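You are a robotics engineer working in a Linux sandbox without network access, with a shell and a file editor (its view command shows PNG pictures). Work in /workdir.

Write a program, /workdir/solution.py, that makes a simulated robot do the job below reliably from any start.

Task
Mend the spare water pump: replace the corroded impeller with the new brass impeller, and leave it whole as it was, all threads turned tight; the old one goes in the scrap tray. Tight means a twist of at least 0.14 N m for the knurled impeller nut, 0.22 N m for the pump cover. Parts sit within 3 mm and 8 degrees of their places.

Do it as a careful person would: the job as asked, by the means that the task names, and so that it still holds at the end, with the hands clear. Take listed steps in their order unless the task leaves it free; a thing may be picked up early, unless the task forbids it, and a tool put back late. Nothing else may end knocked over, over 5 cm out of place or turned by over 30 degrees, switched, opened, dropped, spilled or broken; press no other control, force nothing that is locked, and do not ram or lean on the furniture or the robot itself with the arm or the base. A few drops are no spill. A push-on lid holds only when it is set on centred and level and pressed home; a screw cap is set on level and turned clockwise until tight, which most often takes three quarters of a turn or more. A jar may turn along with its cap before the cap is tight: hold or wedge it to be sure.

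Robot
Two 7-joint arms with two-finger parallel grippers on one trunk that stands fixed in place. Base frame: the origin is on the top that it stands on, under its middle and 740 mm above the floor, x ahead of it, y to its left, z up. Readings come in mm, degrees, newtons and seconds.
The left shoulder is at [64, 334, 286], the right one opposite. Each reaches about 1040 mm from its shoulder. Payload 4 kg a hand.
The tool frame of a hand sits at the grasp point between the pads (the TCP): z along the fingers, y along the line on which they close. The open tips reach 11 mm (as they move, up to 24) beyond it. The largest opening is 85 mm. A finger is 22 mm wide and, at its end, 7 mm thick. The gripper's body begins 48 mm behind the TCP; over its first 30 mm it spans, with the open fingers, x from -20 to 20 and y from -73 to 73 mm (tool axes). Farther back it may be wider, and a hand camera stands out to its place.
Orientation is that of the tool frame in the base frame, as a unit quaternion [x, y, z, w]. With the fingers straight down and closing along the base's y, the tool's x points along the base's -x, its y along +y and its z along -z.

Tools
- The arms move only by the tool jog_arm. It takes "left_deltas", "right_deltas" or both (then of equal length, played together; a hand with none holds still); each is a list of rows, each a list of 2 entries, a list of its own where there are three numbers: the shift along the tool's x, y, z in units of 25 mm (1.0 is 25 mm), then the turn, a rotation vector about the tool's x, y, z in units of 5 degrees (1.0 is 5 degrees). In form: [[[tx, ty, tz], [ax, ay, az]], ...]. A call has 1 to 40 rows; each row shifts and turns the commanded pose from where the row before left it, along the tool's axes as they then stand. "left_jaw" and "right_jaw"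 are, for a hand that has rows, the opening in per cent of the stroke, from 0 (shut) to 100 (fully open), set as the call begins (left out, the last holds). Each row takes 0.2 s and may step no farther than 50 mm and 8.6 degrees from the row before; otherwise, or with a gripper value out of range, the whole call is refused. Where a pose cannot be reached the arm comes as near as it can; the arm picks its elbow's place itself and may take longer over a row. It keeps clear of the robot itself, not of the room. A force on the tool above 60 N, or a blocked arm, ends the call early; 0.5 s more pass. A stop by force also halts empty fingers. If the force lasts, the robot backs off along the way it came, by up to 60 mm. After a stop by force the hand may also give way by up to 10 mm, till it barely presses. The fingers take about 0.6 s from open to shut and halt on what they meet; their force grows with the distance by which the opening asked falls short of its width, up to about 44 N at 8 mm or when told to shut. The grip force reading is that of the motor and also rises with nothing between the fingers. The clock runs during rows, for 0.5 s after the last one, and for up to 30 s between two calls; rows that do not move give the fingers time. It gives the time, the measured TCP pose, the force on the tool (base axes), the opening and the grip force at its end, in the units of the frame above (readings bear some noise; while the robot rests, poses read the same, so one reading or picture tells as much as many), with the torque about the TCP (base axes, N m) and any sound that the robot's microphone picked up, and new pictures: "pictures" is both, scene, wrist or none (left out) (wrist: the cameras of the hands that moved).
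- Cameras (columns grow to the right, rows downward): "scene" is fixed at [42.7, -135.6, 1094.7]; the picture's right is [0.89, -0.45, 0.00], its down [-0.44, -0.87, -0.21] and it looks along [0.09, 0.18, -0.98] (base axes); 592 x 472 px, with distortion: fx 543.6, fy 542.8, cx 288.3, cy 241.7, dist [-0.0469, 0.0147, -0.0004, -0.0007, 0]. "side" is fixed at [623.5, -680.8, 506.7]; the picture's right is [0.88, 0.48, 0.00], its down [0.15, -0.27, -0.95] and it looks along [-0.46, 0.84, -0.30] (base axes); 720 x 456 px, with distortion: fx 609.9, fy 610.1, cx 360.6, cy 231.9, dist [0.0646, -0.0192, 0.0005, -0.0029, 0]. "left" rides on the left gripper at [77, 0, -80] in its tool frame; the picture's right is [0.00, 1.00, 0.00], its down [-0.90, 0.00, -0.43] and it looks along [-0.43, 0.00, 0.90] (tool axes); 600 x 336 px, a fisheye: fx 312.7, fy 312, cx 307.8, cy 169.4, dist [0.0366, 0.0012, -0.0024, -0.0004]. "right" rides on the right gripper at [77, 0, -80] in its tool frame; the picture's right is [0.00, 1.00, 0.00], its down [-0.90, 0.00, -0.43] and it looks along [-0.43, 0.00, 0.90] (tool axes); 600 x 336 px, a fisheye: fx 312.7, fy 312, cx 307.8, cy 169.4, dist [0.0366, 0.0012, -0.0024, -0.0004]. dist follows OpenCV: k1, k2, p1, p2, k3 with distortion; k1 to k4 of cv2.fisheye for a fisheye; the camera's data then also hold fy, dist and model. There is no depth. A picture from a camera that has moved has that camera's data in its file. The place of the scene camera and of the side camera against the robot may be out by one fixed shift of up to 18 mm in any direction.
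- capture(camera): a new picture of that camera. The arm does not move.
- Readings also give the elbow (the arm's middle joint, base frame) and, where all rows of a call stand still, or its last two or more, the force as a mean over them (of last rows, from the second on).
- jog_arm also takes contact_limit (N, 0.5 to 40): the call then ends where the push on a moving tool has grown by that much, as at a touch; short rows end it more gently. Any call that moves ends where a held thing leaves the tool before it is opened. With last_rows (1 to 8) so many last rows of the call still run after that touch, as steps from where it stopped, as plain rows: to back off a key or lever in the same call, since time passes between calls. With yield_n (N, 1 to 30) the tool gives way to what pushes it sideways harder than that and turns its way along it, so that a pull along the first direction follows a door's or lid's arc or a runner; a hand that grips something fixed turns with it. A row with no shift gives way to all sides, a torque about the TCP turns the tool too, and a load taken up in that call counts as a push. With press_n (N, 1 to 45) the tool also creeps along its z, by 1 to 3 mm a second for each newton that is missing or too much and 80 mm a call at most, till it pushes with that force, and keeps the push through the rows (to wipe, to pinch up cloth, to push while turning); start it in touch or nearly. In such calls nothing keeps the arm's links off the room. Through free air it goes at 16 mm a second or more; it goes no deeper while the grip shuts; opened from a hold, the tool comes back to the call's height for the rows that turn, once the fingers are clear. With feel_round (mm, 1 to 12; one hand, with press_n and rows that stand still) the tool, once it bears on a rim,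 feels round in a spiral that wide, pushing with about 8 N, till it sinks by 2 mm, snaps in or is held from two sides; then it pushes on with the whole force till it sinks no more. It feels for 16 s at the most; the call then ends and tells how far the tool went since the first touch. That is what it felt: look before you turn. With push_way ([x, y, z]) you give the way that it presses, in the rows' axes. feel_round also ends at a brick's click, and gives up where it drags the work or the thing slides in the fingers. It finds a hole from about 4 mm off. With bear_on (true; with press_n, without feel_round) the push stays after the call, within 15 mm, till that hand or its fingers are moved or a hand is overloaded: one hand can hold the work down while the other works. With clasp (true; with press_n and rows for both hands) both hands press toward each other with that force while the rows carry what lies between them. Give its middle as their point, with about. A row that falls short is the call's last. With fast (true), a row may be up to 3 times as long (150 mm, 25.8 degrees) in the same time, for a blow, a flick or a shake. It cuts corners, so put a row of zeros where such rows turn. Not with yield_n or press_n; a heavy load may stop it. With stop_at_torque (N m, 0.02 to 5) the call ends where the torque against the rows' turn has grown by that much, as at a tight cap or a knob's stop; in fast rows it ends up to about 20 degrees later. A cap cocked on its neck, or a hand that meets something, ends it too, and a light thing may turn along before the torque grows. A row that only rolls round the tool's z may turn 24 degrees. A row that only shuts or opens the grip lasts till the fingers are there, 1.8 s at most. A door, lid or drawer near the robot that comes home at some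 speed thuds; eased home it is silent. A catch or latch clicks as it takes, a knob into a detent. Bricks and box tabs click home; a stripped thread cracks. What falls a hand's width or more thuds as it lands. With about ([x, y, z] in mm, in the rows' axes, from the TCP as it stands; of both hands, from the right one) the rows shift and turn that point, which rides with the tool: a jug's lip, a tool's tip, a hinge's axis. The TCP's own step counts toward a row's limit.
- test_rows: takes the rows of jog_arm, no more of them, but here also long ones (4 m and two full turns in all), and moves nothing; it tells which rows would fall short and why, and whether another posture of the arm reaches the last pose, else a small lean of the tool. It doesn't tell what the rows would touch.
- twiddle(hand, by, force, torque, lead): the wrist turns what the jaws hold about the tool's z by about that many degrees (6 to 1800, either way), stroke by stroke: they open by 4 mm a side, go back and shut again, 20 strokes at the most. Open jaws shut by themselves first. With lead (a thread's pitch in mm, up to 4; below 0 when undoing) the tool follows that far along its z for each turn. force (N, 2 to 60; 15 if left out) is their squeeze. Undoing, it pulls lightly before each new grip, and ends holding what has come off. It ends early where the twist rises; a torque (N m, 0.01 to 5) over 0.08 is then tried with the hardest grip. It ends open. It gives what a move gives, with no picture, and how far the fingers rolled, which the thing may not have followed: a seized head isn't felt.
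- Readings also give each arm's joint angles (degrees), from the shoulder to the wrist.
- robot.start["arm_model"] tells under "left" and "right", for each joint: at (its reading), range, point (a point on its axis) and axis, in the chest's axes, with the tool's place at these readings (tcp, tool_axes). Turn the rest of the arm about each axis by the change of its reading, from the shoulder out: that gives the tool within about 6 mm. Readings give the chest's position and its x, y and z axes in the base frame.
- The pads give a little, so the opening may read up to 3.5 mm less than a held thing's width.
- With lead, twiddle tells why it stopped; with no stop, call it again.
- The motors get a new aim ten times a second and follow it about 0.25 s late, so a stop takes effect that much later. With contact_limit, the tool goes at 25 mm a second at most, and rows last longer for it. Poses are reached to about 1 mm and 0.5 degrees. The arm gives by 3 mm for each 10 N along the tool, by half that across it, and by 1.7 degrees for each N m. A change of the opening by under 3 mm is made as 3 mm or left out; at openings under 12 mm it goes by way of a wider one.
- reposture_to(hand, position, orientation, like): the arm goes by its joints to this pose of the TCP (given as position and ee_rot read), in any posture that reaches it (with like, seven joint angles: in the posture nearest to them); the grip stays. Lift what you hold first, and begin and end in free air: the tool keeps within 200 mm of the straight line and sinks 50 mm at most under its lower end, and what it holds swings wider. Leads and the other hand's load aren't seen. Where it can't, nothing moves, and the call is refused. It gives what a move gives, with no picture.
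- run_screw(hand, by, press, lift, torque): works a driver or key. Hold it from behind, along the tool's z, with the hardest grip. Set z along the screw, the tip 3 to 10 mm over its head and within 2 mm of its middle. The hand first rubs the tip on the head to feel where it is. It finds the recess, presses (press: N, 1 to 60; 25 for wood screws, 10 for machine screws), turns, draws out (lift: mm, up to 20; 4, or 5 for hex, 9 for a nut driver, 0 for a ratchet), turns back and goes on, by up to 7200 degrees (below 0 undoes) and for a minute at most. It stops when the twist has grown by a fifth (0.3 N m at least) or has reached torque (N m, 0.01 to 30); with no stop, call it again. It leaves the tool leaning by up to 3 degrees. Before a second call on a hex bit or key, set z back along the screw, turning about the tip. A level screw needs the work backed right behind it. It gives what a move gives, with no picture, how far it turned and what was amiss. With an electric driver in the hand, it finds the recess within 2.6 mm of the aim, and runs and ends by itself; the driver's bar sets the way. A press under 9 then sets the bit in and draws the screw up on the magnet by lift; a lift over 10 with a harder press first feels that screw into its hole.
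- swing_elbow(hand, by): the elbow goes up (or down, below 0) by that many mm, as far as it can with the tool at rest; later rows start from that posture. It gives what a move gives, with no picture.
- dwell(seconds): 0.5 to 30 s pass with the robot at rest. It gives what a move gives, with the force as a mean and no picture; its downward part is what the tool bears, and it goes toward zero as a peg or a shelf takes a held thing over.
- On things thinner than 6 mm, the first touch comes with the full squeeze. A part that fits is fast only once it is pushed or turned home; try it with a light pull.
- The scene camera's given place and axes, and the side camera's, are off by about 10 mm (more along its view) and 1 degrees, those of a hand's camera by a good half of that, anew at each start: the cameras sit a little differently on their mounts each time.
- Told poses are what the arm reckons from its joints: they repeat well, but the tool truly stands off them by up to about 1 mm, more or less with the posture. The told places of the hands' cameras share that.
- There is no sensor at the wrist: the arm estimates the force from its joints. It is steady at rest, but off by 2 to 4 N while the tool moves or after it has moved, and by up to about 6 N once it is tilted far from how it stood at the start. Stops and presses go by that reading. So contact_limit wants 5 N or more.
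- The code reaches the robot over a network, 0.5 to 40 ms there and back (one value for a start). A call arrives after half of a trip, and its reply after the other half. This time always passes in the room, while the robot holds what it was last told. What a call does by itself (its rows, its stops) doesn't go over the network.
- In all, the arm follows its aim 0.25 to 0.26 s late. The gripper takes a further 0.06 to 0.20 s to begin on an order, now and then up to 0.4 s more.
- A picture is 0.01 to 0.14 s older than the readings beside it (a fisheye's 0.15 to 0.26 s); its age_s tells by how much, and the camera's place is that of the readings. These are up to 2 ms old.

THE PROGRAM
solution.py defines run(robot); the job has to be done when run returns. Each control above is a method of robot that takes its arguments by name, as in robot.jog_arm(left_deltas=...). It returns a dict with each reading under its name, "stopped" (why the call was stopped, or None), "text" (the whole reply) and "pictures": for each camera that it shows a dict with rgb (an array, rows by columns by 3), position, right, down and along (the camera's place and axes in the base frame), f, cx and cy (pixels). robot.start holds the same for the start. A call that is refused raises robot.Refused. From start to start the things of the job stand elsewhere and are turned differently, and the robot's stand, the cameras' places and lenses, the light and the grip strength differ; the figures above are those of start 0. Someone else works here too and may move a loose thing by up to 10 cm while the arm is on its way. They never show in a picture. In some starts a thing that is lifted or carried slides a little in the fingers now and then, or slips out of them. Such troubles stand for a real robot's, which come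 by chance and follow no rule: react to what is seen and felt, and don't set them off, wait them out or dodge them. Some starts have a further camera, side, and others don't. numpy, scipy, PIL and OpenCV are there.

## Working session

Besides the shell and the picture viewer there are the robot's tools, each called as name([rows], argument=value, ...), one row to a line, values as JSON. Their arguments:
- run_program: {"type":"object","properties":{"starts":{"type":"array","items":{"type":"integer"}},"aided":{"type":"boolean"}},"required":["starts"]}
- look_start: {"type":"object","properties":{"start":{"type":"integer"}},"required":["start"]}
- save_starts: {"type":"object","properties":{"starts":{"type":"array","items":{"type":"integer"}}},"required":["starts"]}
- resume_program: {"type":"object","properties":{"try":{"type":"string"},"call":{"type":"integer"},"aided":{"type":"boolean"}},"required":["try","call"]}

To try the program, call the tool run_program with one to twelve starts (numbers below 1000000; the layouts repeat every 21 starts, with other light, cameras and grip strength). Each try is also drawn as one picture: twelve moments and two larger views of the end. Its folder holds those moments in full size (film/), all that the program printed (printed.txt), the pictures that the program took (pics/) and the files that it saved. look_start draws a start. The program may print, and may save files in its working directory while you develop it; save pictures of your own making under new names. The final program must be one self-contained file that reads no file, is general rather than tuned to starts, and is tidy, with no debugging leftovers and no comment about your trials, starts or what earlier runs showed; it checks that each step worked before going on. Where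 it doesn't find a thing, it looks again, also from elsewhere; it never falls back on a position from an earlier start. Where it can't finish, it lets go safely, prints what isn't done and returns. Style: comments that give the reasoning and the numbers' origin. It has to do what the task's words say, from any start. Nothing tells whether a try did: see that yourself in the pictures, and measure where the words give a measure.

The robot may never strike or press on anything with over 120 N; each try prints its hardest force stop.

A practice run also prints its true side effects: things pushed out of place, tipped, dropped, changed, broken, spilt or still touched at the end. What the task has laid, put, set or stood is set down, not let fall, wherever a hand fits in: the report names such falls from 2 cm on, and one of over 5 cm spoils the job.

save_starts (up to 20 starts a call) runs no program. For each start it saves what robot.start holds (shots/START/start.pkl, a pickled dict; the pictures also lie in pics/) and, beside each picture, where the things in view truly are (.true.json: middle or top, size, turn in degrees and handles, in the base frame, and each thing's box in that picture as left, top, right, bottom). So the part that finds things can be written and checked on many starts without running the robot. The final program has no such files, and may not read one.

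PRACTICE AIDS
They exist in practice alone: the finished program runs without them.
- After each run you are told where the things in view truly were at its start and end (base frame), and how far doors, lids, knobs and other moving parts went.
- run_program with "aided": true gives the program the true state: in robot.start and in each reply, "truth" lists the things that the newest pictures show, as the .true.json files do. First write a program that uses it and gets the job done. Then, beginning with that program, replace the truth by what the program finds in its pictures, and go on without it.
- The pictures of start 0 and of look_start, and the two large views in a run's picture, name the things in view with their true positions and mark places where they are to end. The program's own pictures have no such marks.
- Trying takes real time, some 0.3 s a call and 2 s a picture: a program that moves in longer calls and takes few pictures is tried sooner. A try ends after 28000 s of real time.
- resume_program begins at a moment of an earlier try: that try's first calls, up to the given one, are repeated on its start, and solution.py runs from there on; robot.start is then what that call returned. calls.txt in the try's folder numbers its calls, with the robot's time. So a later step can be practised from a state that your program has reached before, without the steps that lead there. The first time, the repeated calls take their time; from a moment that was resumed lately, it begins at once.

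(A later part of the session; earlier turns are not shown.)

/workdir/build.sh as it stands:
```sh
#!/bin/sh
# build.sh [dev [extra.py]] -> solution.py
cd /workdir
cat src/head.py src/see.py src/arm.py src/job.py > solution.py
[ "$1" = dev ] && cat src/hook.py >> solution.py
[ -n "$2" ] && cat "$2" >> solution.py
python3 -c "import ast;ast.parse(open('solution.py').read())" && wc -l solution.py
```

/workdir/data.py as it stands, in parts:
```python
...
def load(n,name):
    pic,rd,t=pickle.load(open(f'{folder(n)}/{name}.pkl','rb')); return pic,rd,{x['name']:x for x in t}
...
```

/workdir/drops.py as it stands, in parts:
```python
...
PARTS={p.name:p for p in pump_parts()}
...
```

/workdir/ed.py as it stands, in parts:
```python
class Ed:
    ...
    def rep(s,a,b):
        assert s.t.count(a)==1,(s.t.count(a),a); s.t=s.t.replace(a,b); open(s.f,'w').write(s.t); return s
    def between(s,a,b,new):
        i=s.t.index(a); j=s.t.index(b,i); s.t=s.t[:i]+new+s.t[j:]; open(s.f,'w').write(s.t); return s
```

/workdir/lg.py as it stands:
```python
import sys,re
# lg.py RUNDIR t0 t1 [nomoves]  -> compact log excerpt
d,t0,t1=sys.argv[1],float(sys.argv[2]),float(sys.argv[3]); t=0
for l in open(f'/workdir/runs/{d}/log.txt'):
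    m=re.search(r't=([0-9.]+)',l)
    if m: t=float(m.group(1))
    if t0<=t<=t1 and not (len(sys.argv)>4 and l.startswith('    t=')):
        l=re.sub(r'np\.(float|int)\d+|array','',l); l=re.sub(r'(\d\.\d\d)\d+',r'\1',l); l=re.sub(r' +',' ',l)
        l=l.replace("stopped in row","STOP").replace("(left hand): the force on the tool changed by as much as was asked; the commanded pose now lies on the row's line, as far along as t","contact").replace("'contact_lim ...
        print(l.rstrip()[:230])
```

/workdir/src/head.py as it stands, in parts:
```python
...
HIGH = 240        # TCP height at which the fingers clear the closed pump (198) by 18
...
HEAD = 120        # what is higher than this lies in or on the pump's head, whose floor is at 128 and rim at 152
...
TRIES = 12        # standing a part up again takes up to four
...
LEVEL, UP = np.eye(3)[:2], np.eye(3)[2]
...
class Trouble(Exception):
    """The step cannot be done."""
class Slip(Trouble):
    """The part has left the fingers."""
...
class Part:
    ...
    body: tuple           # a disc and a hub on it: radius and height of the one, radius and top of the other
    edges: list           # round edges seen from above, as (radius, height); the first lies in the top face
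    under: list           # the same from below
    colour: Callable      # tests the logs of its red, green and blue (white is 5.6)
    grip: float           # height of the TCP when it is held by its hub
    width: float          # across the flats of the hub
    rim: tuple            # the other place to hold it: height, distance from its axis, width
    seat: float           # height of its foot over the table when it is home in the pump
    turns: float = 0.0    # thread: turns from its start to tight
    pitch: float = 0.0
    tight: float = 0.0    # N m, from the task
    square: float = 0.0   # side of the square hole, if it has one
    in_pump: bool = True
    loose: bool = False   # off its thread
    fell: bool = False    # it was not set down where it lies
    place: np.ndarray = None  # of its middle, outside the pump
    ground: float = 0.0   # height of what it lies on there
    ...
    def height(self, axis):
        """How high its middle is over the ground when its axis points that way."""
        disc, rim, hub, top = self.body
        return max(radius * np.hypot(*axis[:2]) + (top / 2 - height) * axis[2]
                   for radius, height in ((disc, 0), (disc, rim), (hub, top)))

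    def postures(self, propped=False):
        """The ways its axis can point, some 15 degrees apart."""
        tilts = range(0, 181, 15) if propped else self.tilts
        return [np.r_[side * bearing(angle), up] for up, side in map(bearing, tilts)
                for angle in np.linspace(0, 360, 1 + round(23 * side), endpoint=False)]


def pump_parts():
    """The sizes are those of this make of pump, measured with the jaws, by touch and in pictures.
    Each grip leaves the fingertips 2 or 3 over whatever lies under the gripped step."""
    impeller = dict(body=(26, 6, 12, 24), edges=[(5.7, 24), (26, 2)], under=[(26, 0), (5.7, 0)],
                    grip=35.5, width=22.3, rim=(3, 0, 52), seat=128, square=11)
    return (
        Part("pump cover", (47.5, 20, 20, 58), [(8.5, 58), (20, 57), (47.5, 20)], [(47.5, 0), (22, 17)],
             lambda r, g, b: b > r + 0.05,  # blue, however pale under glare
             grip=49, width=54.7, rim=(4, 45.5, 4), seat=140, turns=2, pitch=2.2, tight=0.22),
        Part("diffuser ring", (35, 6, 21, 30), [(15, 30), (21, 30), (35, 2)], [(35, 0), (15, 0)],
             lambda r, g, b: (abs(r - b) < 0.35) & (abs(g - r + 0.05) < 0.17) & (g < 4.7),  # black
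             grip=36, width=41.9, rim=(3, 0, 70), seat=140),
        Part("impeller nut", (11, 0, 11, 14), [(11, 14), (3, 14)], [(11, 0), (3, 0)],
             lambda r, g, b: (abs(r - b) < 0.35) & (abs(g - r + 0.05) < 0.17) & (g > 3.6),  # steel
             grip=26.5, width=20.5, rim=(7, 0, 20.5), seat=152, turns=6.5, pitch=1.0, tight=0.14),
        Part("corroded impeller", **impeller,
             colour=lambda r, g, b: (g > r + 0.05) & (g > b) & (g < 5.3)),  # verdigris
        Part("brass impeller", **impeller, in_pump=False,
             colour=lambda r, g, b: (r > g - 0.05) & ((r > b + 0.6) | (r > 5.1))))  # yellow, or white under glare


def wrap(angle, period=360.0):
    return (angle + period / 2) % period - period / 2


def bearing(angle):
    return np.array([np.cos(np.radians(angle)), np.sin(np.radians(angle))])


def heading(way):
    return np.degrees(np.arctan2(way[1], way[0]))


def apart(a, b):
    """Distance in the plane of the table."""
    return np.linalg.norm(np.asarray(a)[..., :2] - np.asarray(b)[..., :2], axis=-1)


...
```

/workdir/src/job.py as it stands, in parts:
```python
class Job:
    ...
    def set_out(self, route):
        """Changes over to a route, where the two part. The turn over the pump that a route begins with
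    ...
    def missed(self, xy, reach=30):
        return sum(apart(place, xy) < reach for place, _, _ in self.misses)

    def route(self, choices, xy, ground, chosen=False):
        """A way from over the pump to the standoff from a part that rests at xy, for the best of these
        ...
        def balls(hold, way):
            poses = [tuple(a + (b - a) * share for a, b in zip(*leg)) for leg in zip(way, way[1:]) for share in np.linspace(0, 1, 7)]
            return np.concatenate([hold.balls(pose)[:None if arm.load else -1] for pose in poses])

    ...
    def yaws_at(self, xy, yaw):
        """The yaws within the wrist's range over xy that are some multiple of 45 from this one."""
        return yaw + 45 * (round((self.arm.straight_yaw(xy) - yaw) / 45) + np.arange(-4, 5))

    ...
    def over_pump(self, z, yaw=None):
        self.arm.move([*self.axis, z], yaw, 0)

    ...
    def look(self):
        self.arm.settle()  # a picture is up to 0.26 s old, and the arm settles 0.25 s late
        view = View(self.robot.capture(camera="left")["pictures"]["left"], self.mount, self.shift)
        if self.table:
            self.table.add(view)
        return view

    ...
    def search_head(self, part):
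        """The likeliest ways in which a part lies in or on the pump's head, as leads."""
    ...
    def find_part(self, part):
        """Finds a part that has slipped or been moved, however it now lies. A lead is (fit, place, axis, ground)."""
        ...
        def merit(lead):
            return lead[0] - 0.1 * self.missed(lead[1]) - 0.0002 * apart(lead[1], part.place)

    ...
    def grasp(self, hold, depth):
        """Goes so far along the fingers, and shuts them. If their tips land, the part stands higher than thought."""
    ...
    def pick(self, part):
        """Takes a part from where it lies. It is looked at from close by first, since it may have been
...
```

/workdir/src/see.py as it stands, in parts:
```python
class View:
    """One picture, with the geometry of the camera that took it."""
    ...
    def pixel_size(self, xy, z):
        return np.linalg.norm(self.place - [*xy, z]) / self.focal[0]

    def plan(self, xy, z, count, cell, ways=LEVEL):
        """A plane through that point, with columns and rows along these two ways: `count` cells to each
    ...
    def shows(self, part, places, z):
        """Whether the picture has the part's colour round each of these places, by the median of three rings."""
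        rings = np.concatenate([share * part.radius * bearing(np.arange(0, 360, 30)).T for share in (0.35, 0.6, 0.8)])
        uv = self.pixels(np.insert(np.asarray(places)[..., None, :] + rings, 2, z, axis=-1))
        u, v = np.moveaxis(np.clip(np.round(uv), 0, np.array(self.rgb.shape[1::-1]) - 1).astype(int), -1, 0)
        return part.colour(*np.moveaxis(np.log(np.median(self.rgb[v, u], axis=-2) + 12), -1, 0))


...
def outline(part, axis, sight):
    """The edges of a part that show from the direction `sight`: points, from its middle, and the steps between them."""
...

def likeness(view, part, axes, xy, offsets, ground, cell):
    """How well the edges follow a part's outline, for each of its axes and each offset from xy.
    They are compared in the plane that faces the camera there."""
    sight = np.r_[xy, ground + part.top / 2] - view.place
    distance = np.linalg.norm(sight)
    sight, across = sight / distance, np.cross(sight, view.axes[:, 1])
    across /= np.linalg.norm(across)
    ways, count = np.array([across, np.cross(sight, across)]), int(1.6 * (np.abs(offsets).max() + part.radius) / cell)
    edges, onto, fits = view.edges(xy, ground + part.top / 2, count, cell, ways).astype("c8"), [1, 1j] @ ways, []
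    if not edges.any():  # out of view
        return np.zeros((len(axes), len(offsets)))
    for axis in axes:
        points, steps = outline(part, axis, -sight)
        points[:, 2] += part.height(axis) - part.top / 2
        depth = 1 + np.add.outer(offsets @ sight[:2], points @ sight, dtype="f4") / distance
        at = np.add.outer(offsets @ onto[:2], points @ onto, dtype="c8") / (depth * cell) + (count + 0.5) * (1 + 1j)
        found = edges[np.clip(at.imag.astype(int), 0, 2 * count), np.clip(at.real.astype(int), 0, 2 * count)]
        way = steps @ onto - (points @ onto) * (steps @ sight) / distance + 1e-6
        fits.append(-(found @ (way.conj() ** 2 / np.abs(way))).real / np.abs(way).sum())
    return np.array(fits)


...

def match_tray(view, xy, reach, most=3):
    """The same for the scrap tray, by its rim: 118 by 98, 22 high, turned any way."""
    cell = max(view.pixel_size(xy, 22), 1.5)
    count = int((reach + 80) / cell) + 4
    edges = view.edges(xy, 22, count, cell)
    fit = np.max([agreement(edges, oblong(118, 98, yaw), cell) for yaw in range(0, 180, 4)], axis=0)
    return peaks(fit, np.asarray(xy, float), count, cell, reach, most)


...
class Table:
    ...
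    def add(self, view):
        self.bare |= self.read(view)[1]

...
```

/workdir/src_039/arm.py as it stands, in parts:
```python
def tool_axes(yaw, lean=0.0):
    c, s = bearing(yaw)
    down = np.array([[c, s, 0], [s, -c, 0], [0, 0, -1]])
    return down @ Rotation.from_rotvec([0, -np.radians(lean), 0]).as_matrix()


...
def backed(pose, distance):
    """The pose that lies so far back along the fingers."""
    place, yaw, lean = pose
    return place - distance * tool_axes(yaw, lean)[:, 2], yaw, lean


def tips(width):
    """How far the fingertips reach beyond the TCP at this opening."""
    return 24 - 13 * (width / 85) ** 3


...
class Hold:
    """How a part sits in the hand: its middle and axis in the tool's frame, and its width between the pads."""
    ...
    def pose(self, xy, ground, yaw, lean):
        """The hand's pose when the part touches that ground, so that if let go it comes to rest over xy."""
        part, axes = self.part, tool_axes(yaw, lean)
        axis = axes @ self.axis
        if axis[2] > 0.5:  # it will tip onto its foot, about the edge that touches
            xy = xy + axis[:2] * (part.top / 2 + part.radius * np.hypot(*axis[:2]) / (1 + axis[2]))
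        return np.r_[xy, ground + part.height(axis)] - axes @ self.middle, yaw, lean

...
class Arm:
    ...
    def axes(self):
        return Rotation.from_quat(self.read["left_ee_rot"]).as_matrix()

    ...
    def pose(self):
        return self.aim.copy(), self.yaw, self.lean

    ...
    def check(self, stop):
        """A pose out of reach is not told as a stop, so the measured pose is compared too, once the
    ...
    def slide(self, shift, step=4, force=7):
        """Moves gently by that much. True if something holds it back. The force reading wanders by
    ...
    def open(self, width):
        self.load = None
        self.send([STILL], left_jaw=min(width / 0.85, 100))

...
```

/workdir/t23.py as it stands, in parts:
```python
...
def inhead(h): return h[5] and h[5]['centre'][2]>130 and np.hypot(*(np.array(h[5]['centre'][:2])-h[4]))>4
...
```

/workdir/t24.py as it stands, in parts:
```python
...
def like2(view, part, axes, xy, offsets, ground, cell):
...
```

```bash
cd /workdir && python3 lg.py 040_start229 860 940 x | cut -c1-210 | head -70; python3 lg.py 040_start234 560 800 | cut -c1-200 | head -60
```

```text
 ROUTE [131.8 58.4] slant 0 (0, 52, 4, (([131.8, 58.4, 95. ]), (3.53), 0)) tests {'ok': 1}
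>> lay_aside:corroded impeller t=879
 ROUTE [240.8 112. ] slant 0 (0, 52, 5, (([240.8, 112. , 91. ]), (-41.46), 0)) tests {'ok': 1}
 ROUTE [260.8 142. ] slant 0 (0, 52, 6, (([260.8, 142. , 91. ]), (-86.46), 0)) tests {'ok': 1}
 ROUTE [280.8 102. ] slant 0 (0, 52, 7, (([280.8, 102. , 91. ]), (-86.46), 0)) tests {'ok': 1}
 ROUTE [200.8 172. ] slant 0 None tests {'joint': 10}
 ROUTE [ 30.8 202. ] slant 0 None tests {'joint': 8}
 ROUTE [ 60.8 182. ] slant 0 None tests {'joint': 12}
 ROUTE [120.8 172. ] slant 0 None tests {'joint': 10}
 ROUTE [280.8 -78. ] slant 0 None tests
 ROUTE [ -9.2 202. ] slant 0 None tests {'joint': 8}
 ROUTE [160.8 172. ] slant 0 None tests {'joint': 10}
 ROUTE [ 10.8 172. ] slant 0 None tests {'joint': 12}
 ROUTE [220.8 142. ] slant 0 (0, 52, 8, (([220.8, 142. , 91. ]), (-86.46), 0)) tests {'ok': 1}
 ROUTE [-29.2 172. ] slant 0 None tests {'joint': 11, 'body': 1}
 ROUTE [240.8 72. ] slant 0 (0, 52, 9, (([240.8, 72. , 91. ]), (-41.46), 0)) tests {'ok': 1}
 ROUTE [210.8 -18. ] slant 0 (0, 52, 10, (([210.8, -18. , 91. ]), (48.53), 0)) tests {'ok': 1}
 ROUTE [300.8 132. ] slant 0 (0, 52, 11, (([300.8, 132. , 91. ]), (-86.46), 0)) tests {'ok': 1}
 ROUTE [ -9.2 142. ] slant 0 None tests {'joint': 12}
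 ROUTE [ 20.8 -168. ] slant 0 (0, 52, 4, (([ 20.8, -168. , 91. ]), (-131.46), 0)) tests {'ok': 1}
 !! lay_aside Slip('the corroded impeller slipped from the fingers')
 !! scrap Slip('the corroded impeller slipped from the fingers')
 t=560.1 n=1 {jaw: 0} p=[ 28.8 -217.3 171.5] d=[ 0.7 -1. 0.7] yaw=-241 F=[1.0, -2.5, 2.5] Tz=-0.06 w=14.3 g=21.2
 t=561.6 n=5 {cl: 7} p=[ 28.6 -215.9 190.5] d=[ 0.5 0.4 -0.3] yaw=-241 F=[0.8, 0.0, -0.3] Tz=-0.16 w=14.3 g=20.7
>> lay_aside:impeller nut t=562
 ROUTE [168.6 -81. ] slant 0 (0, 22, 4, (([168.6, -81. , 63.8]), (-16.19), 0)) tests {'ok': 1}
 t=569.4 n=36 p=[ 19.3 -200. 213.8] d=[0.1 0.1 0. ] yaw=-15 F=[0.3, 0.6, 2.0] Tz=-0.03 w=14.3 g=21.1 J=[83, 36, -20, 76, 13, 70, -90] E=628.0
 t=573.0 n=15 p=[168. -79.4 63.8] d=[-0.6 1.6 0. ] yaw=-16 F=[-0.4, 0.6, 1.1] Tz=-0.04 w=14.3 g=20.6 J=[64, 37, -17, 109, 17, 36, -75] E=625.1
 t=574.5 n=5 {cl: 7} p=[168.2 -79.6 46.2] d=[-0.4 1.4 0.4] yaw=-16 F=[0.6, 0.2, 2.2] Tz=0.0 w=14.3 g=20.7
 t=576.0 n=10 {cl: 7} p=[168.6 -80. 34.2] d=[-0. 1. 26.4] yaw=-16 F=[-0.7, 0.8, 1.9] Tz=0.03 w=14.0 g=20.5 J=[65, 40, -15, 110, 18, 32, -76] E=609.1 STOP 5 contacth
 t=577.0 n=7 {cl: 7} p=[168.6 -80. 33.9] d=[-0. 1. 26.1] yaw=-16 F=[0.1, 1.3, 1.5] Tz=-0.01 w=14.0 g=21.4 J=[65, 40, -15, 110, 18, 32, -76] E=609.1 STOP 3 contacth
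 t=578.0 n=1 {jaw: 31.76} p=[168.6 -80.1 33.9] d=[-0. 0.9 0. ] yaw=-16 F=[0.1, 0.7, 1.7] Tz=-0.01 w=26.9 g=0.0
 t=578.7 n=1 p=[168.2 -79. 64. ] d=[-0.4 2. 0.2] yaw=-16 F=[0.1, 0.1, 0.5] Tz=-0.17 w=26.9 g=0.1
>>> spot:impeller nut t=579
 t=579.4 n=1 p=[168.5 -79.8 64.3] d=[-0.1 1.2 0.5] yaw=-16 F=[-0.3, 0.8, 1.0] Tz=-0.17 w=26.9 g=0.2
 LOOK 39
 FIT 0.78 (([170.2, -81. ]), ([-0.3, -1. , 0. ]), 0)
 FIT 0.77 (([166.5, -79.4]), ([-0.3, -1. , 0. ]), 0)
 PART True [166.5 -79.4] g0 tilt 90 yaw -108 False true (([167., -79., 10.]), -15.0, 90) cpu 0.7
 t=582.9 n=8 p=[ 20.8 -200.8 214. ] d=[ 1.6 -0.7 0.2] yaw=-15 F=[0.9, -0.7, 1.2] Tz=-0.18 w=26.9 g=0.0 J=[83, 36, -20, 76, 13, 70, -89] E=626.9
 = put_aside True
> find_shaft t=583
 t=584.6 n=6 p=[ -31.1 -231.5 205.3] d=[ 1.7 -1.4 0.3] yaw=30 F=[0.9, 1.8, 2.1] Tz=-0.05 w=26.9 g=0.2
 t=586.1 n=1 p=[ -32. -231.6 203.9] d=[ 0.8 -1.5 -1.1] yaw=30 F=[1.2, 1.8, 2.5] Tz=-0.01 w=26.9 g=0.1
 LOOK 40
 t=587.8 n=6 p=[ 19.1 -199.8 213.9] d=[-0.1 0.3 0.1] yaw=-15 F=[-1.0, -0.4, -0.2] Tz=-0.15 w=26.9 g=0.2
 t=588.8 n=2 p=[ -40.5 -200.5 204.6] d=[ 0.3 -0.4 -0.4] yaw=0 F=[0.7, -1.2, 1.2] Tz=-0.18 w=26.9 g=0.0
 t=589.5 n=1 p=[ -40.7 -200.3 204.4] d=[ 0.1 -0.2 -0.6] yaw=0 F=[1.4, -1.2, 1.2] Tz=-0.21 w=26.9 g=0.1
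 LOOK 41
 t=590.4 n=2 p=[ 19.6 -199.8 213.3] d=[ 0.4 0.3 -0.5] yaw=-15 F=[-1.2, -1.5, 1.6] Tz=-0.02 w=26.9 g=0.1
 t=591.3 n=2 p=[ -38.9 -185. 204.7] d=[-0.1 -0.5 -0.3] yaw=-15 F=[0.6, -1.4, 2.8] Tz=-0.09 w=26.9 g=0.0
 t=592.0 n=1 p=[ -38.9 -185.1 204.8] d=[-0.1 -0.6 -0.2] yaw=-15 F=[0.7, -1.5, 2.5] Tz=-0.09 w=26.9 g=0.0
 LOOK 42
 t=593.0 n=2 p=[ 19.3 -199.8 213.4] d=[ 0.1 0.3 -0.4] yaw=-15 F=[-1.0, -0.6, 1.1] Tz=-0.16 w=26.9 g=0.0
 SHAFT 0.33 (([ 20., -200., 140.]), 1.0, 0)
> scrap:corroded impeller t=593
>> find_tray t=593
 t=596.1 n=13 p=[ 207.8 -176.9 330.2] d=[-0. 2.4 0.2] yaw=60 F=[-0.4, -0.7, 1.2] Tz=-0.05 w=26.9 g=0.1 J=[72, 30, -3, 61, 2, 88, -136] E=648.9
 t=596.8 n=1 p=[ 207.6 -176.8 330.4] d=[-0.2 2.5 0.4] yaw=60 F=[-0.2, -0.6, 0.7] Tz=-0.04 w=26.9 g=0.0
 LOOK 43
 t=601.4 n=13 p=[ 19.5 -201.7 213.4] d=[ 0.3 -1.6 -0.4] yaw=-15 F=[-1.4, 0.6, 1.7] Tz=-0.05 w=26.9 g=0.0 J=[83, 36, -20, 75, 12, 70, -89] E=627.0
 TRAY [ 207.5 -178.4] [210.0, -180.0, 11.0]
>> take_out:corroded impeller t=601
 t=602.3 n=1 {jaw: 42.70} p=[ 19.6 -201.7 213.4] d=[ 0.4 -1.6 -0.4] yaw=-15 F=[-1.2, 0.7, 1.0] Tz=-0.06 w=36.7 g=0.0
 t=603.8 n=5 p=[ 19.4 -201.8 240.2] d=[ 0.2 -1.7 0.2] yaw=23 F=[-1.1, -0.1, 0.1] Tz=-0.11 w=36.7 g=0.1
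 t=604.5 n=1 p=[ 19.5 -201.9 239.7] d=[ 0.3 -1.8 -0.3] yaw=23 F=[-1.2, -0.5, 0.0] Tz=-0.09 w=36.7 g=0.0
 t=605.4 n=2 p=[ 19.9 -200.6 187.9] d=[ 0.7 -0.5 -0.1] yaw=23 F=[-0.7, -1.0, 0.5] Tz=-0.18 w=36.7 g=0.0
 t=607.3 n=7 {cl: 7} p=[ 20. -200.3 162.5] d=[ 0.8 -0.2 -1. ] yaw=23 F=[0.0, -1.9, 2.2] Tz=-0.01 w=36.7 g=0.0 J=[88, 38, -11, 81, 8, 62, -124] E=618.1
 t=608.4 n=1 {jaw: 0} p=[ 19.9 -199.9 162.6] d=[ 0.7 0.2 -0.9] yaw=23 F=[0.2, -0.3, 1.9] Tz=-0.06 w=22.1 g=21.3
 t=610.9 n=10 {cl: 7} p=[ 19.8 -200.5 209.7] d=[ 0.6 -0.4 0.2] yaw=23 F=[-0.3, -0.4, -1.8] Tz=-0.13 w=22.1 g=21.1 J=[88, 35, -11, 76, 7, 69, -123] E=630.0
 t=611.8 n=2 p=[ 2.3 -213.4 220.7] d=[ 0. 0.1 -0.8] yaw=23 F=[1.1, 0.1, -1.3] Tz=-0.04 w=22.1 g=20.7
 t=612.7 n=1 {jaw: 30.94} p=[ 2.5 -214.1 221. ] d=[ 0.2 -0.6 -0.5] yaw=23 F=[1.0, 0.5, -0.2] Tz=-0.06 w=26.9 g=0.1
 t=614.0 n=4 p=[ 2.5 -214.1 221. ] d=[ 0.2 -0.6 -0.5] yaw=23 F=[1.1, 0.5, -0.4] Tz=-0.06 w=26.9 g=0.1
 !! scrap Slip('(dropped corroded impeller)')
 t=615.0 n=1 {jaw: 48.11} p=[ 2.5 -214. 220.9] d=[ 0. 0.1 -0.1] yaw=24 F=[1.1, 0.5, -0.2] Tz=-0.06 w=40.9 g=0.0
> recover:corroded impeller t=615
 t=615.7 n=1 p=[ 19.5 -199.7 240.2] d=[0.3 0.4 0.2] yaw=24 F=[0.8, -0.3, 0.9] Tz=-0.09 w=40.9 g=0.1
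 t=616.8 n=1 {jaw: 100.0} p=[ 19.6 -199.9 240.1] d=[0.4 0.2 0.1] yaw=24 F=[0.9, -0.6, 1.1] Tz=-0.05 w=85.1 g=0.0
 t=617.5 n=1 p=[ 18.4 -199.9 239.7] d=[-0.8 0.2 -0.3] yaw=30 F=[0.9, 0.7, 0.5] Tz=-0.09 w=85.1 g=0.1
 t=618.2 n=1 p=[ 18.8 -200. 239.9] d=[-0.4 0.1 -0.1] yaw=30 F=[1.0, 0.1, 1.3] Tz=-0.09 w=85.1 g=0.0
 LOOK 44
>> find_part:corroded impeller t=618
```

```bash
cd /workdir && export OMP_NUM_THREADS=1 OPENBLAS_NUM_THREADS=1; cat > t25.py <<'E'
from t24 import *
seen={}; out=[]
for h in H:
    run,n,name,vs,ax,t=h
    if not t and 'nut' not in name: continue
    p=bool(inhead(h))
    if not p and t and t['centre'][2]>130: continue
    key=(run,name,p and t['tilt']//20,p)
    if key in seen: continue
    seen[key]=1
    part=PARTS[name]; views=[View(*v) for v in vs]
    cell=max(part.radius/13,1.3); reach=42; axes=part.postures(True)
    if 'nut' in name: axes=[a for a in axes if a[2]>-0.01]
    steps=np.arange(-(reach//cell),reach//cell+1)*cell; off=np.dstack(np.meshgrid(steps,steps)).reshape(-1,2); off=off[np.hypot(*off.T)<=reach]
    G=list(range(127,166,5)); R=np.array([[like2(v,part,axes,ax,off,g,cell) for v in views] for g in G]).mean(1)
    cands=[]
    b=(R[:,1]*25).astype(int)
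    for k in range(26):
        f=np.where(b==k,R[:,0],-1)
        if f.max()<0: continue
        gi,a,o=np.unravel_index(f.argmax(),f.shape)
        cands.append((f.max(),R[gi,1,a,o],np.r_[off[o],G[gi]+part.height(axes[a])],np.degrees(np.arccos(axes[a][2]))))
    out.append((run,n,name,p,t and np.array(t['centre'])-[*ax,0],t and t['tilt'],cands))
    pickle.dump(out,open('/tmp/cands.pkl','wb'))
E
timeout 578 python3 t25.py; cat > t26.py <<'E'
import pickle,numpy as np
for run,n,name,p,c,tilt,cands in sorted(pickle.load(open('/tmp/cands.pkl','rb')),key=lambda x:(x[2],x[3])):
    s=f"{run[-3:]} {name[:5]} {'IN ' if p else 'out'} {tilt if p else ''}"
    for w in (0.15,0.3,0.5):
        b=max(cands,key=lambda x:x[0]+w*x[1])
        s+=f" | {b[0]:.2f} c{b[1]:.2f} {np.round(b[2]-(c if p else 0)).astype(int).tolist()} {b[3]:.0f}"
    print(s)
E
python3 t26.py
```

```text
108 brass out  | 0.86 c0.09 [0, 0, 139] 0 | 0.86 c0.09 [0, 0, 139] 0 | 0.83 c0.14 [0, 0, 144] 0
214 brass out  | 0.87 c0.11 [0, 0, 139] 0 | 0.87 c0.11 [0, 0, 139] 0 | 0.87 c0.11 [0, 0, 139] 0
216 brass out  | 0.82 c0.08 [-2, 0, 139] 0 | 0.82 c0.08 [-2, 0, 139] 0 | 0.81 c0.09 [-2, -2, 139] 0
232 brass IN  0 | 0.72 c1.00 [-1, -2, 0] 0 | 0.72 c1.00 [-1, -2, 0] 0 | 0.72 c1.00 [-1, -2, 0] 0
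233 brass IN  93 | 0.61 c0.44 [-10, -2, -8] 180 | 0.53 c0.89 [0, 0, 1] 90 | 0.53 c0.89 [0, 0, 1] 90
234 brass IN  0 | 0.74 c1.00 [0, 1, 0] 0 | 0.74 c1.00 [0, 1, 0] 0 | 0.74 c1.00 [0, 1, 0] 0
216 corro out  | 0.82 c0.00 [-2, -2, 139] 0 | 0.82 c0.00 [-2, -2, 139] 0 | 0.82 c0.00 [-2, -2, 139] 0
218 corro out  | 0.75 c0.00 [0, 0, 139] 0 | 0.75 c0.00 [0, 0, 139] 0 | 0.75 c0.00 [0, 0, 139] 0
111 corro IN  57 | 0.74 c0.94 [-1, 1, -1] 60 | 0.74 c0.94 [-1, 1, -1] 60 | 0.74 c0.94 [-1, 1, -1] 60
224 corro IN  85 | 0.54 c0.42 [7, 21, -9] 0 | 0.52 c0.47 [5, 19, -8] 15 | 0.38 c0.88 [1, 1, 0] 90
228 corro IN  0 | 0.53 c0.98 [0, -1, 0] 0 | 0.53 c0.98 [0, -1, 0] 0 | 0.53 c0.98 [0, -1, 0] 0
229 corro IN  93 | 0.57 c0.46 [22, 5, -13] 0 | 0.57 c0.46 [22, 5, -13] 0 | 0.36 c0.94 [-2, -1, 1] 90
230 corro IN  0 | 0.54 c0.96 [0, -1, 0] 0 | 0.54 c0.96 [0, -1, 0] 0 | 0.54 c0.96 [0, -1, 0] 0
232 corro IN  0 | 0.58 c0.97 [-1, 0, 0] 0 | 0.58 c0.97 [-1, 0, 0] 0 | 0.58 c0.97 [-1, 0, 0] 0
233 corro IN  0 | 0.58 c0.99 [-1, 1, -5] 0 | 0.58 c0.99 [-1, 1, -5] 0 | 0.58 c0.99 [-1, 1, -5] 0
234 corro IN  0 | 0.65 c0.51 [21, 19, -25] 0 | 0.53 c0.98 [-3, -1, -5] 0 | 0.53 c0.98 [-3, -1, -5] 0
235 corro IN  71 | 0.57 c0.94 [-1, 1, 0] 75 | 0.57 c0.94 [-1, 1, 0] 75 | 0.57 c0.94 [-1, 1, 0] 75
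235 corro IN  90 | 0.55 c0.33 [-12, 15, 0] 165 | 0.50 c0.54 [-10, 11, -2] 30 | 0.36 c0.95 [0, 1, 1] 90
110 diffu out  | 0.68 c0.73 [0, 3, 142] 180 | 0.68 c0.73 [0, 3, 142] 180 | 0.68 c0.73 [0, 3, 142] 180
111 diffu out  | 0.77 c0.55 [3, 3, 142] 180 | 0.77 c0.55 [3, 3, 142] 180 | 0.75 c0.61 [0, 0, 142] 180
221 diffu out  | 0.72 c0.70 [0, -3, 142] 180 | 0.72 c0.70 [0, -3, 142] 180 | 0.72 c0.70 [0, -3, 142] 180
232 diffu out  | 0.80 c0.62 [0, 0, 142] 180 | 0.80 c0.62 [0, 0, 142] 180 | 0.80 c0.62 [0, 0, 142] 180
230 diffu IN  30 | 0.68 c0.93 [-3, -6, -22] 165 | 0.67 c0.97 [-3, -9, -22] 165 | 0.67 c0.97 [-3, -9, -22] 165
230 diffu IN  47 | 0.76 c1.00 [-3, -1, -4] 45 | 0.76 c1.00 [-3, -1, -4] 45 | 0.76 c1.00 [-3, -1, -4] 45
109 impel out  | 0.68 c0.45 [-1, 0, 144] 0 | 0.68 c0.45 [-1, 0, 144] 0 | 0.68 c0.45 [-1, 0, 144] 0
111 impel out  | 0.66 c0.21 [0, 0, 144] 0 | 0.66 c0.21 [0, 0, 144] 0 | 0.42 c0.83 [30, 13, 139] 75
227 impel out  | 0.72 c0.31 [0, 0, 144] 0 | 0.72 c0.31 [0, 0, 144] 0 | 0.72 c0.31 [0, 0, 144] 0
224 impel IN  105 | 0.60 c0.86 [-2, -1, -4] 75 | 0.60 c0.86 [-2, -1, -4] 75 | 0.60 c0.86 [-2, -1, -4] 75
227 impel IN  90 | 0.59 c0.63 [2, -2, 3] 75 | 0.59 c0.63 [2, -2, 3] 75 | 0.55 c0.74 [2, -2, -2] 75
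229 impel IN  115 | 0.66 c0.81 [0, 0, -4] 75 | 0.66 c0.81 [0, 0, -4] 75 | 0.66 c0.81 [0, 0, -4] 75
233 impel IN  90 | 0.68 c0.46 [20, -3, 1] 15 | 0.64 c0.62 [-2, 1, 3] 75 | 0.53 c0.84 [-6, 2, -4] 15
234 impel IN  40 | 0.68 c0.42 [-18, 18, -6] 15 | 0.68 c0.42 [-18, 18, -6] 15 | 0.68 c0.42 [-18, 18, -6] 15
234 impel IN  38 | 0.69 c0.38 [-15, 19, -7] 15 | 0.58 c0.86 [1, -3, -6] 90 | 0.58 c0.86 [1, -3, -6] 90
100 pump  out  | 0.48 c0.41 [4, 7, 156] 0 | 0.48 c0.41 [4, 7, 156] 0 | 0.48 c0.41 [4, 7, 156] 0
107 pump  out  | 0.49 c0.37 [4, 7, 156] 0 | 0.49 c0.37 [4, 7, 156] 0 | 0.49 c0.37 [4, 7, 156] 0
219 pump  out  | 0.46 c0.26 [4, 7, 156] 0 | 0.46 c0.28 [7, 0, 156] 0 | 0.46 c0.28 [7, 0, 156] 0
220 pump  out  | 0.39 c0.61 [-4, -4, 156] 0 | 0.39 c0.61 [-4, -4, 156] 0 | 0.39 c0.61 [-4, -4, 156] 0
225 pump  out  | 0.48 c0.41 [-4, -4, 156] 0 | 0.48 c0.41 [-4, -4, 156] 0 | 0.48 c0.41 [-4, -4, 156] 0
230 pump  out  | 0.45 c0.71 [4, 7, 156] 0 | 0.45 c0.71 [4, 7, 156] 0 | 0.45 c0.71 [4, 7, 156] 0
231 pump  out  | 0.42 c0.55 [0, -7, 156] 0 | 0.42 c0.55 [0, -7, 156] 0 | 0.42 c0.55 [0, -7, 156] 0
226 pump  IN  52 | 0.35 c0.92 [0, 9, 9] 0 | 0.35 c0.92 [0, 9, 9] 0 | 0.35 c0.92 [0, 9, 9] 0
```

```bash
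cd /workdir && cp -r src src_040 && cat ed.py && cat > /tmp/e.py <<'E'
import sys; sys.path.insert(0,'/workdir')
from ed import Ed
s=Ed('see')
s.between('def likeness(', 'def match_tray(', '''def likeness(view, part, axes, xy, offsets, ground, cell, coloured=0.0):
    """How well the edges follow a part's outline, for each of its axes and each offset from xy, in the plane
    that faces the camera there. What the outline lacks of the share `coloured` in the part's colour is taken off."""
    sight = np.r_[xy, ground + part.top / 2] - view.place
    distance = np.linalg.norm(sight)
    sight, across = sight / distance, np.cross(sight, view.axes[:, 1])
    across /= np.linalg.norm(across)
    ways, count = np.array([across, np.cross(sight, across)]), int(1.6 * (np.abs(offsets).max() + part.radius) / cell)
    plane = xy, ground + part.top / 2, count, cell, ways
    edges, onto, fits = view.edges(*plane).astype("c8"), [1, 1j] @ ways, []
    if not edges.any():  # out of view
        return np.zeros((len(axes), len(offsets)))
    colour = ndimage.maximum_filter(part.colour(*cv2.split(cv2.GaussianBlur(view.plan(*plane)[0], (0, 0), 0.8))), 3)
    for axis in axes:
        points, steps = outline(part, axis, -sight)
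        points[:, 2] += part.height(axis) - part.top / 2
        depth = 1 + np.add.outer(offsets @ sight[:2], points @ sight, dtype="f4") / distance
        at = np.add.outer(offsets @ onto[:2], points @ onto, dtype="c8") / (depth * cell) + (count + 0.5) * (1 + 1j)
        at = np.clip(at.imag.astype(int), 0, 2 * count), np.clip(at.real.astype(int), 0, 2 * count)
        way = steps @ onto - (points @ onto) * (steps @ sight) / distance + 1e-6
        length = np.abs(way)
        lack = np.maximum(coloured - colour[at] @ length / length.sum(), 0) if coloured else 0
        fits.append(-(edges[at] @ (way.conj() ** 2 / length)).real / length.sum() - lack)
    return np.array(fits)


def lattice(reach, cell):
    """Offsets from -reach to reach in x and y, as rows and columns of (x, y)."""
    steps = np.arange(-(reach // cell), reach // cell + 1) * cell
    return np.dstack(np.meshgrid(steps, steps))


def posture(views, part, xy, reach, ground, axes, trust=0.0):
    """How a part near xy lies: (fit, place, axis, ground). The two views that show it best decide; the
    wrong colour costs 0.3. Up to `trust` is taken off for each of place and axis, as they differ from what is believed."""
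    cell = max(part.radius / 22, min(view.pixel_size(xy, ground) for view in views))
    grid, fits = lattice(reach, cell), []
    offsets = grid.reshape(-1, 2)
    for view in views:
        wrong = cv2.resize(1.0 - view.shows(part, xy + grid[::4, ::4], ground + part.top / 2), grid.shape[:2])
        fits.append(likeness(view, part, axes, xy, offsets, ground, cell) - 0.3 * wrong.ravel())
    fits = np.sort(fits, axis=0)[-2:].mean(axis=0)
    fits -= trust * np.add.outer(np.array(axes) @ part.axis < 0.9, apart(offsets, (0, 0)) / reach)
    axis, offset = np.unravel_index(fits.argmax(), fits.shape)
    return float(fits.max()), xy + offsets[offset], axes[axis], ground


def posture_in_head(views, part, xy):
    """The same for a part that lies any way in or on the head of a pump at xy. The head is full of edges, so
    all views have to agree and the colour counts for more. A part that lies level on the axis is not looked
    for here: the head's own rings would pass for it."""
    cell, grounds = max(part.radius / 13, 1.3), range(min(part.seat, 133) - 1, 166, 5)
    axes, offsets = np.array(part.postures(propped=True)), lattice(42, cell).reshape(-1, 2)
    fits = np.mean([[likeness(view, part, axes, xy, offsets, ground, cell, part.coloured) for ground in grounds]
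                    for view in views], axis=0)
    fits -= np.outer(np.abs(axes[:, 2]) > 0.95, apart(offsets, (0, 0)) < 10)
    ground, axis, offset = np.unravel_index(fits.argmax(), fits.shape)
    return float(fits.max()), xy + offsets[offset], axes[axis], grounds[ground]


''')
h=Ed('head')
h.rep('''    turns: float = 0.0 ''','''    coloured: float = 0.9  # the share of it that passes that test
    turns: float = 0.0 ''')
h.rep('''seat=152, turns=6.5''','''seat=152, coloured=0.6, turns=6.5''')
E
python3 /tmp/e.py; grep -n "def likeness\|def posture\|def match_tray\|def lattice" src/see.py
export OMP_NUM_THREADS=1 OPENBLAS_NUM_THREADS=1; cat > t27.py <<'E'
from t23 import *
seen={}
for h in sorted(H,key=lambda h:h[2]):
    run,n,name,vs,ax,t=h
    if not t and 'nut' not in name: continue
    p=bool(inhead(h))
    if not p and t and t['centre'][2]>130: continue
    key=(run if p or 'cover' not in name else run[-1] in '05',name,p and t['tilt']//20,p)
    if key in seen: continue
    seen[key]=1
    part=PARTS[name]; views=[View(*v) for v in vs]; t0=time.process_time()
    f,xy,a,g=posture_in_head(views,part,ax); c=np.r_[xy,g+part.height(a)]
    print(run[-3:],name[:5],'IN ' if p else 'out',t['tilt'] if p else '','%.2f'%f,np.round(c-(t['centre'] if p else [*ax,0])).astype(int),round(np.degrees(np.arccos(a[2]))),'%.0fs'%(time.process_time()-t0),flush=True)
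E
python3 t27.py > t27.out 2>&1; cat t27.out
```

```text
class Ed:
    def __init__(s,f): s.f='/workdir/src/'+f+'.py'; s.t=open(s.f).read()
    def rep(s,a,b):
        assert s.t.count(a)==1,(s.t.count(a),a); s.t=s.t.replace(a,b); open(s.f,'w').write(s.t); return s
    def between(s,a,b,new):
        i=s.t.index(a); j=s.t.index(b,i); s.t=s.t[:i]+new+s.t[j:]; open(s.f,'w').write(s.t); return s
144:def likeness(view, part, axes, xy, offsets, ground, cell, coloured=0.0):
170:def lattice(reach, cell):
176:def posture(views, part, xy, reach, ground, axes, trust=0.0):
191:def posture_in_head(views, part, xy):
204:def match_tray(view, xy, reach, most=3):
108 brass out  0.21 [ 10   4 150] 30 15s
214 brass out  0.12 [ 34  36 155] 75 14s
216 brass out  0.26 [-40 -42 169] 135 13s
232 brass IN  0 0.72 [-1 -2  0] 0 13s
233 brass IN  93 0.52 [0 0 1] 90 14s
234 brass IN  0 0.74 [0 1 0] 0 14s
111 corro IN  57 0.74 [-1  1 -1] 60 13s
216 corro out  -0.27 [  8   6 150] 15 14s
218 corro out  -0.33 [-10   0 139] 180 14s
224 corro IN  85 0.35 [-1  1  0] 90 14s
228 corro IN  0 0.53 [ 0 -1  0] 0 14s
229 corro IN  93 0.34 [-2 -1  1] 90 13s
230 corro IN  0 0.54 [ 0 -1  0] 0 15s
232 corro IN  0 0.58 [-1  0  0] 0 15s
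233 corro IN  0 0.58 [-1  1 -5] 0 15s
234 corro IN  0 0.53 [-3 -1 -5] 0 15s
235 corro IN  71 0.57 [-1  1  0] 75 15s
235 corro IN  90 0.36 [0 1 1] 90 15s
110 diffu out  0.37 [  8  -8 156] 15 8s
111 diffu out  0.21 [  0 -19 158] 120 8s
221 diffu out  0.37 [  3 -11 161] 15 8s
230 diffu IN  30 0.66 [-3  2 -2] 30 8s
230 diffu IN  47 0.76 [-3 -1 -4] 45 7s
232 diffu out  0.23 [ -5  -3 162] 30 8s
109 impel out  0.48 [ -3   0 149] 30 25s
111 impel out  0.44 [-25 -13 144] 105 27s
224 impel IN  105 0.60 [-2 -1 -4] 75 26s
227 impel IN  90 0.60 [ 2 -2  3] 105 26s
227 impel out  0.35 [ 12  27 149] 105 26s
229 impel IN  115 0.68 [ 0  0 -4] 105 25s
233 impel IN  90 0.58 [-2  1  3] 75 26s
234 impel IN  40 0.46 [-19  14  -9] 150 25s
234 impel IN  38 0.58 [ 1 -3 -6] 90 25s
100 pump  out  -0.07 [ 11   4 161] 0 5s
107 pump  out  -0.20 [ 11   4 161] 0 5s
226 pump  IN  52 0.35 [0 9 9] 0 5s
```

```bash
cd /workdir && cat > /tmp/e.py <<'E'
import sys; sys.path.insert(0,'/workdir')
from ed import Ed
s=Ed('see')
s.rep('''all views have to agree and the colour counts for more. A part that lies level on the axis is not looked
    for here: the head's own rings would pass for it."""
    cell, grounds = max(part.radius / 13, 1.3), range(min(part.seat, 133) - 1, 166, 5)''','''all views have to agree and the colour counts for more. Its middle cannot be where the shaft is, which
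    ends at 163; the head's own rings would pass for it there."""
    cell, grounds = max(part.radius / 13, 1.3), np.arange(min(part.seat, 133) - 1, 166, 5)''')
s.rep('''    fits -= np.outer(np.abs(axes[:, 2]) > 0.95, apart(offsets, (0, 0)) < 10)
''','''    middles = np.add.outer(grounds, [part.height(axis) for axis in axes])
    fits -= np.multiply.outer(middles < 165, apart(offsets, (0, 0)) < 10)
''')
j=Ed('job')
j.between('    def search_head(', '    def find_part(', '''    def search_head(self, part):
        views = []
        for yaw in np.linspace(*self.yaws, 3):
            self.over_pump(HIGH + 15, yaw)
            views.append(self.look())
        return posture_in_head(views, part, self.axis)

''')
j.rep('''            found += self.search_head(part)
        best = max(found, key=merit, default=None)
        if not best or merit(best) < 0.3 or len(self.misses) > TRIES:''','''            found.append(self.search_head(part))
        best = max((one for one in found if one[0] > 0.3), key=merit, default=None)
        if not best or merit(best) < 0.2 or len(self.misses) > TRIES:''')
j.between('    def fish(', '    def pick(', '''    def route_to_disc(self, part):
        """A route for pinching the disc of a part that stands on edge in the pump's head, where the wall
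        keeps the fingers from its hub. The tips go 12 down the disc, and stay just over hub and shaft."""
        disc, rim, _, top = part.body
        level, upward = np.r_[bearing(heading(part.axis)), 0], UP - part.axis[2] * part.axis
        pinch = np.r_[part.place, part.ground + part.height(part.axis)] + (rim - top) / 2 * part.axis
        pinch += (disc - 5) * upward / np.linalg.norm(upward)
        offset = (top - rim) / 2 * level - (disc - 5) * UP  # from there to its middle, once the pads have stood it straight
        yaws = [yaw for yaw in self.yaws_at(part.place, heading(level)) if abs(wrap(yaw - heading(level), 180)) > 89]
        choices = [(Hold(part, [0, 0, tips(8) - 7] + offset @ tool_axes(yaw), level @ tool_axes(yaw), 8, room=6), yaw, 0)
                   for yaw in yaws]
        return self.route(choices, (pinch + offset)[:2], (pinch + offset)[2] - disc)

    def fish(self, part):
        """Takes a part that lies propped up. One more view would not tell its tilt, so a light pull is the check."""
        arm, routes = self.arm, [self.route_round]
        if part.propped and part is not self.nut and self.missed(part.place) < 3:
            on_edge = part.ground > HEAD and abs(part.axis[2]) < 0.4 and part is not self.cover
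            routes.insert(0, self.route_to_disc if on_edge else self.route_to)
        way, hold = next(filter(None, (route(part) for route in routes)), (None, None))
        if not way:
            raise Trouble(f"the hand cannot get at the {part.name}")
        arm.open(hold.jaw)
        self.set_out(way)
        self.grasp(hold, part.standoff)
        if arm.slide(20 * UP):
            arm.load = None
            raise Slip(f"the fingers caught something else than the {part.name}")

''')
j.rep('''            rest = hold.pose(xy, ground, yaw, lean)
''','''            rest = hold.pose(xy + hold.tipping(yaw, lean) * (hold is arm.load), ground, yaw, lean)
''')
j.rep('''        landed = not arm.slide(backed(way[-1], -part.standoff)[0] + 18 * UP - arm.aim)
''','''        # A part that was not taken by its hub may hang lower yet.
        landed = not arm.slide(backed(way[-1], -part.standoff)[0] + 18 * UP - arm.aim) or hold.askew
''')
a=Ed('arm')
a.between('    def pose(self, xy, ground', '    def balls(', '''    def pose(self, xy, ground, yaw, lean):
        """The hand's pose when the part touches that ground, with its middle over xy."""
        axes = tool_axes(yaw, lean)
        return np.r_[xy, ground + self.part.height(axes @ self.axis)] - axes @ self.middle, yaw, lean

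    def tipping(self, yaw, lean):
        """How far beside its place the part is let go, if it will then tip onto its foot about the edge that touches."""
        part, axis = self.part, tool_axes(yaw, lean) @ self.axis
        return axis[:2] * (part.top / 2 + part.radius * np.hypot(*axis[:2]) / (1 + axis[2])) if axis[2] > 0.5 else 0

''')
a.rep('play = hold.width - 8 if','play = hold.width - 3 if')
E
python3 /tmp/e.py; grep -n "\.pose(" src/job.py src/arm.py; cat x_head.py | head -20
```

```text
src/job.py:116:            rest = hold.pose(xy + hold.tipping(yaw, lean) * (hold is arm.load), ground, yaw, lean)
src/job.py:119:            again = hold.pose(xy, ground, yaw, -lean * (abs(hold.slant + lean) > 65) if chosen else lean)
src/job.py:440:                    arm.travel([backed(hold.pose(part.place, part.ground, arm.yaw + turn, arm.lean), part.standoff)])
src/arm.py:84:        return self.pose((0, 0), 186, 0, 0)[0][2]

# ---- experiment: let parts go off-centre over the pump's head (dev only)
_DONE = set(); _R = []
def _maybe_drop(self):
    arm = self.arm; part = arm.load.part
    if not _R:
        _R.append(np.random.default_rng(int(abs(sum(self.robot.start['left_joint angles'])) * 10) + __SEED__))
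        _R.append([__A__, __B__][int(_R[0].integers(2))])
    if part.name[:3] in _R[1] and part.name not in _DONE and arm.load.straight:
        _DONE.add(part.name); self.leave()
        r = _R[0].uniform(5, 20 if part.radius > 30 else 32); a = _R[0].uniform(0, 360); hold = arm.load
        arm.move(np.r_[self.axis + r * bearing(a), hold.carry])
        arm.open(hold.width + 4); arm.send([STILL] * 4); arm.load = hold
        _NOTE.append(f"t={arm.read['time_s']:.0f} DROP {part.name[:8]} r{r:.0f}")
        raise Slip(f'(dropped {part.name})')
for _n in ('lay', 'seat'):
    def _mk(f):
        def g(self, *a, **k):
            _maybe_drop(self); return f(self, *a, **k)
        return g
```

```bash
cd /workdir; sed "s/__SEED__/2/; s/__A__/('cor','bra')/; s/__B__/('cor','bra')/; s/else 32/else 21/" x_head.py > /tmp/x.py && ./build.sh dev /tmp/x.py
```

```text
1561 solution.py
```

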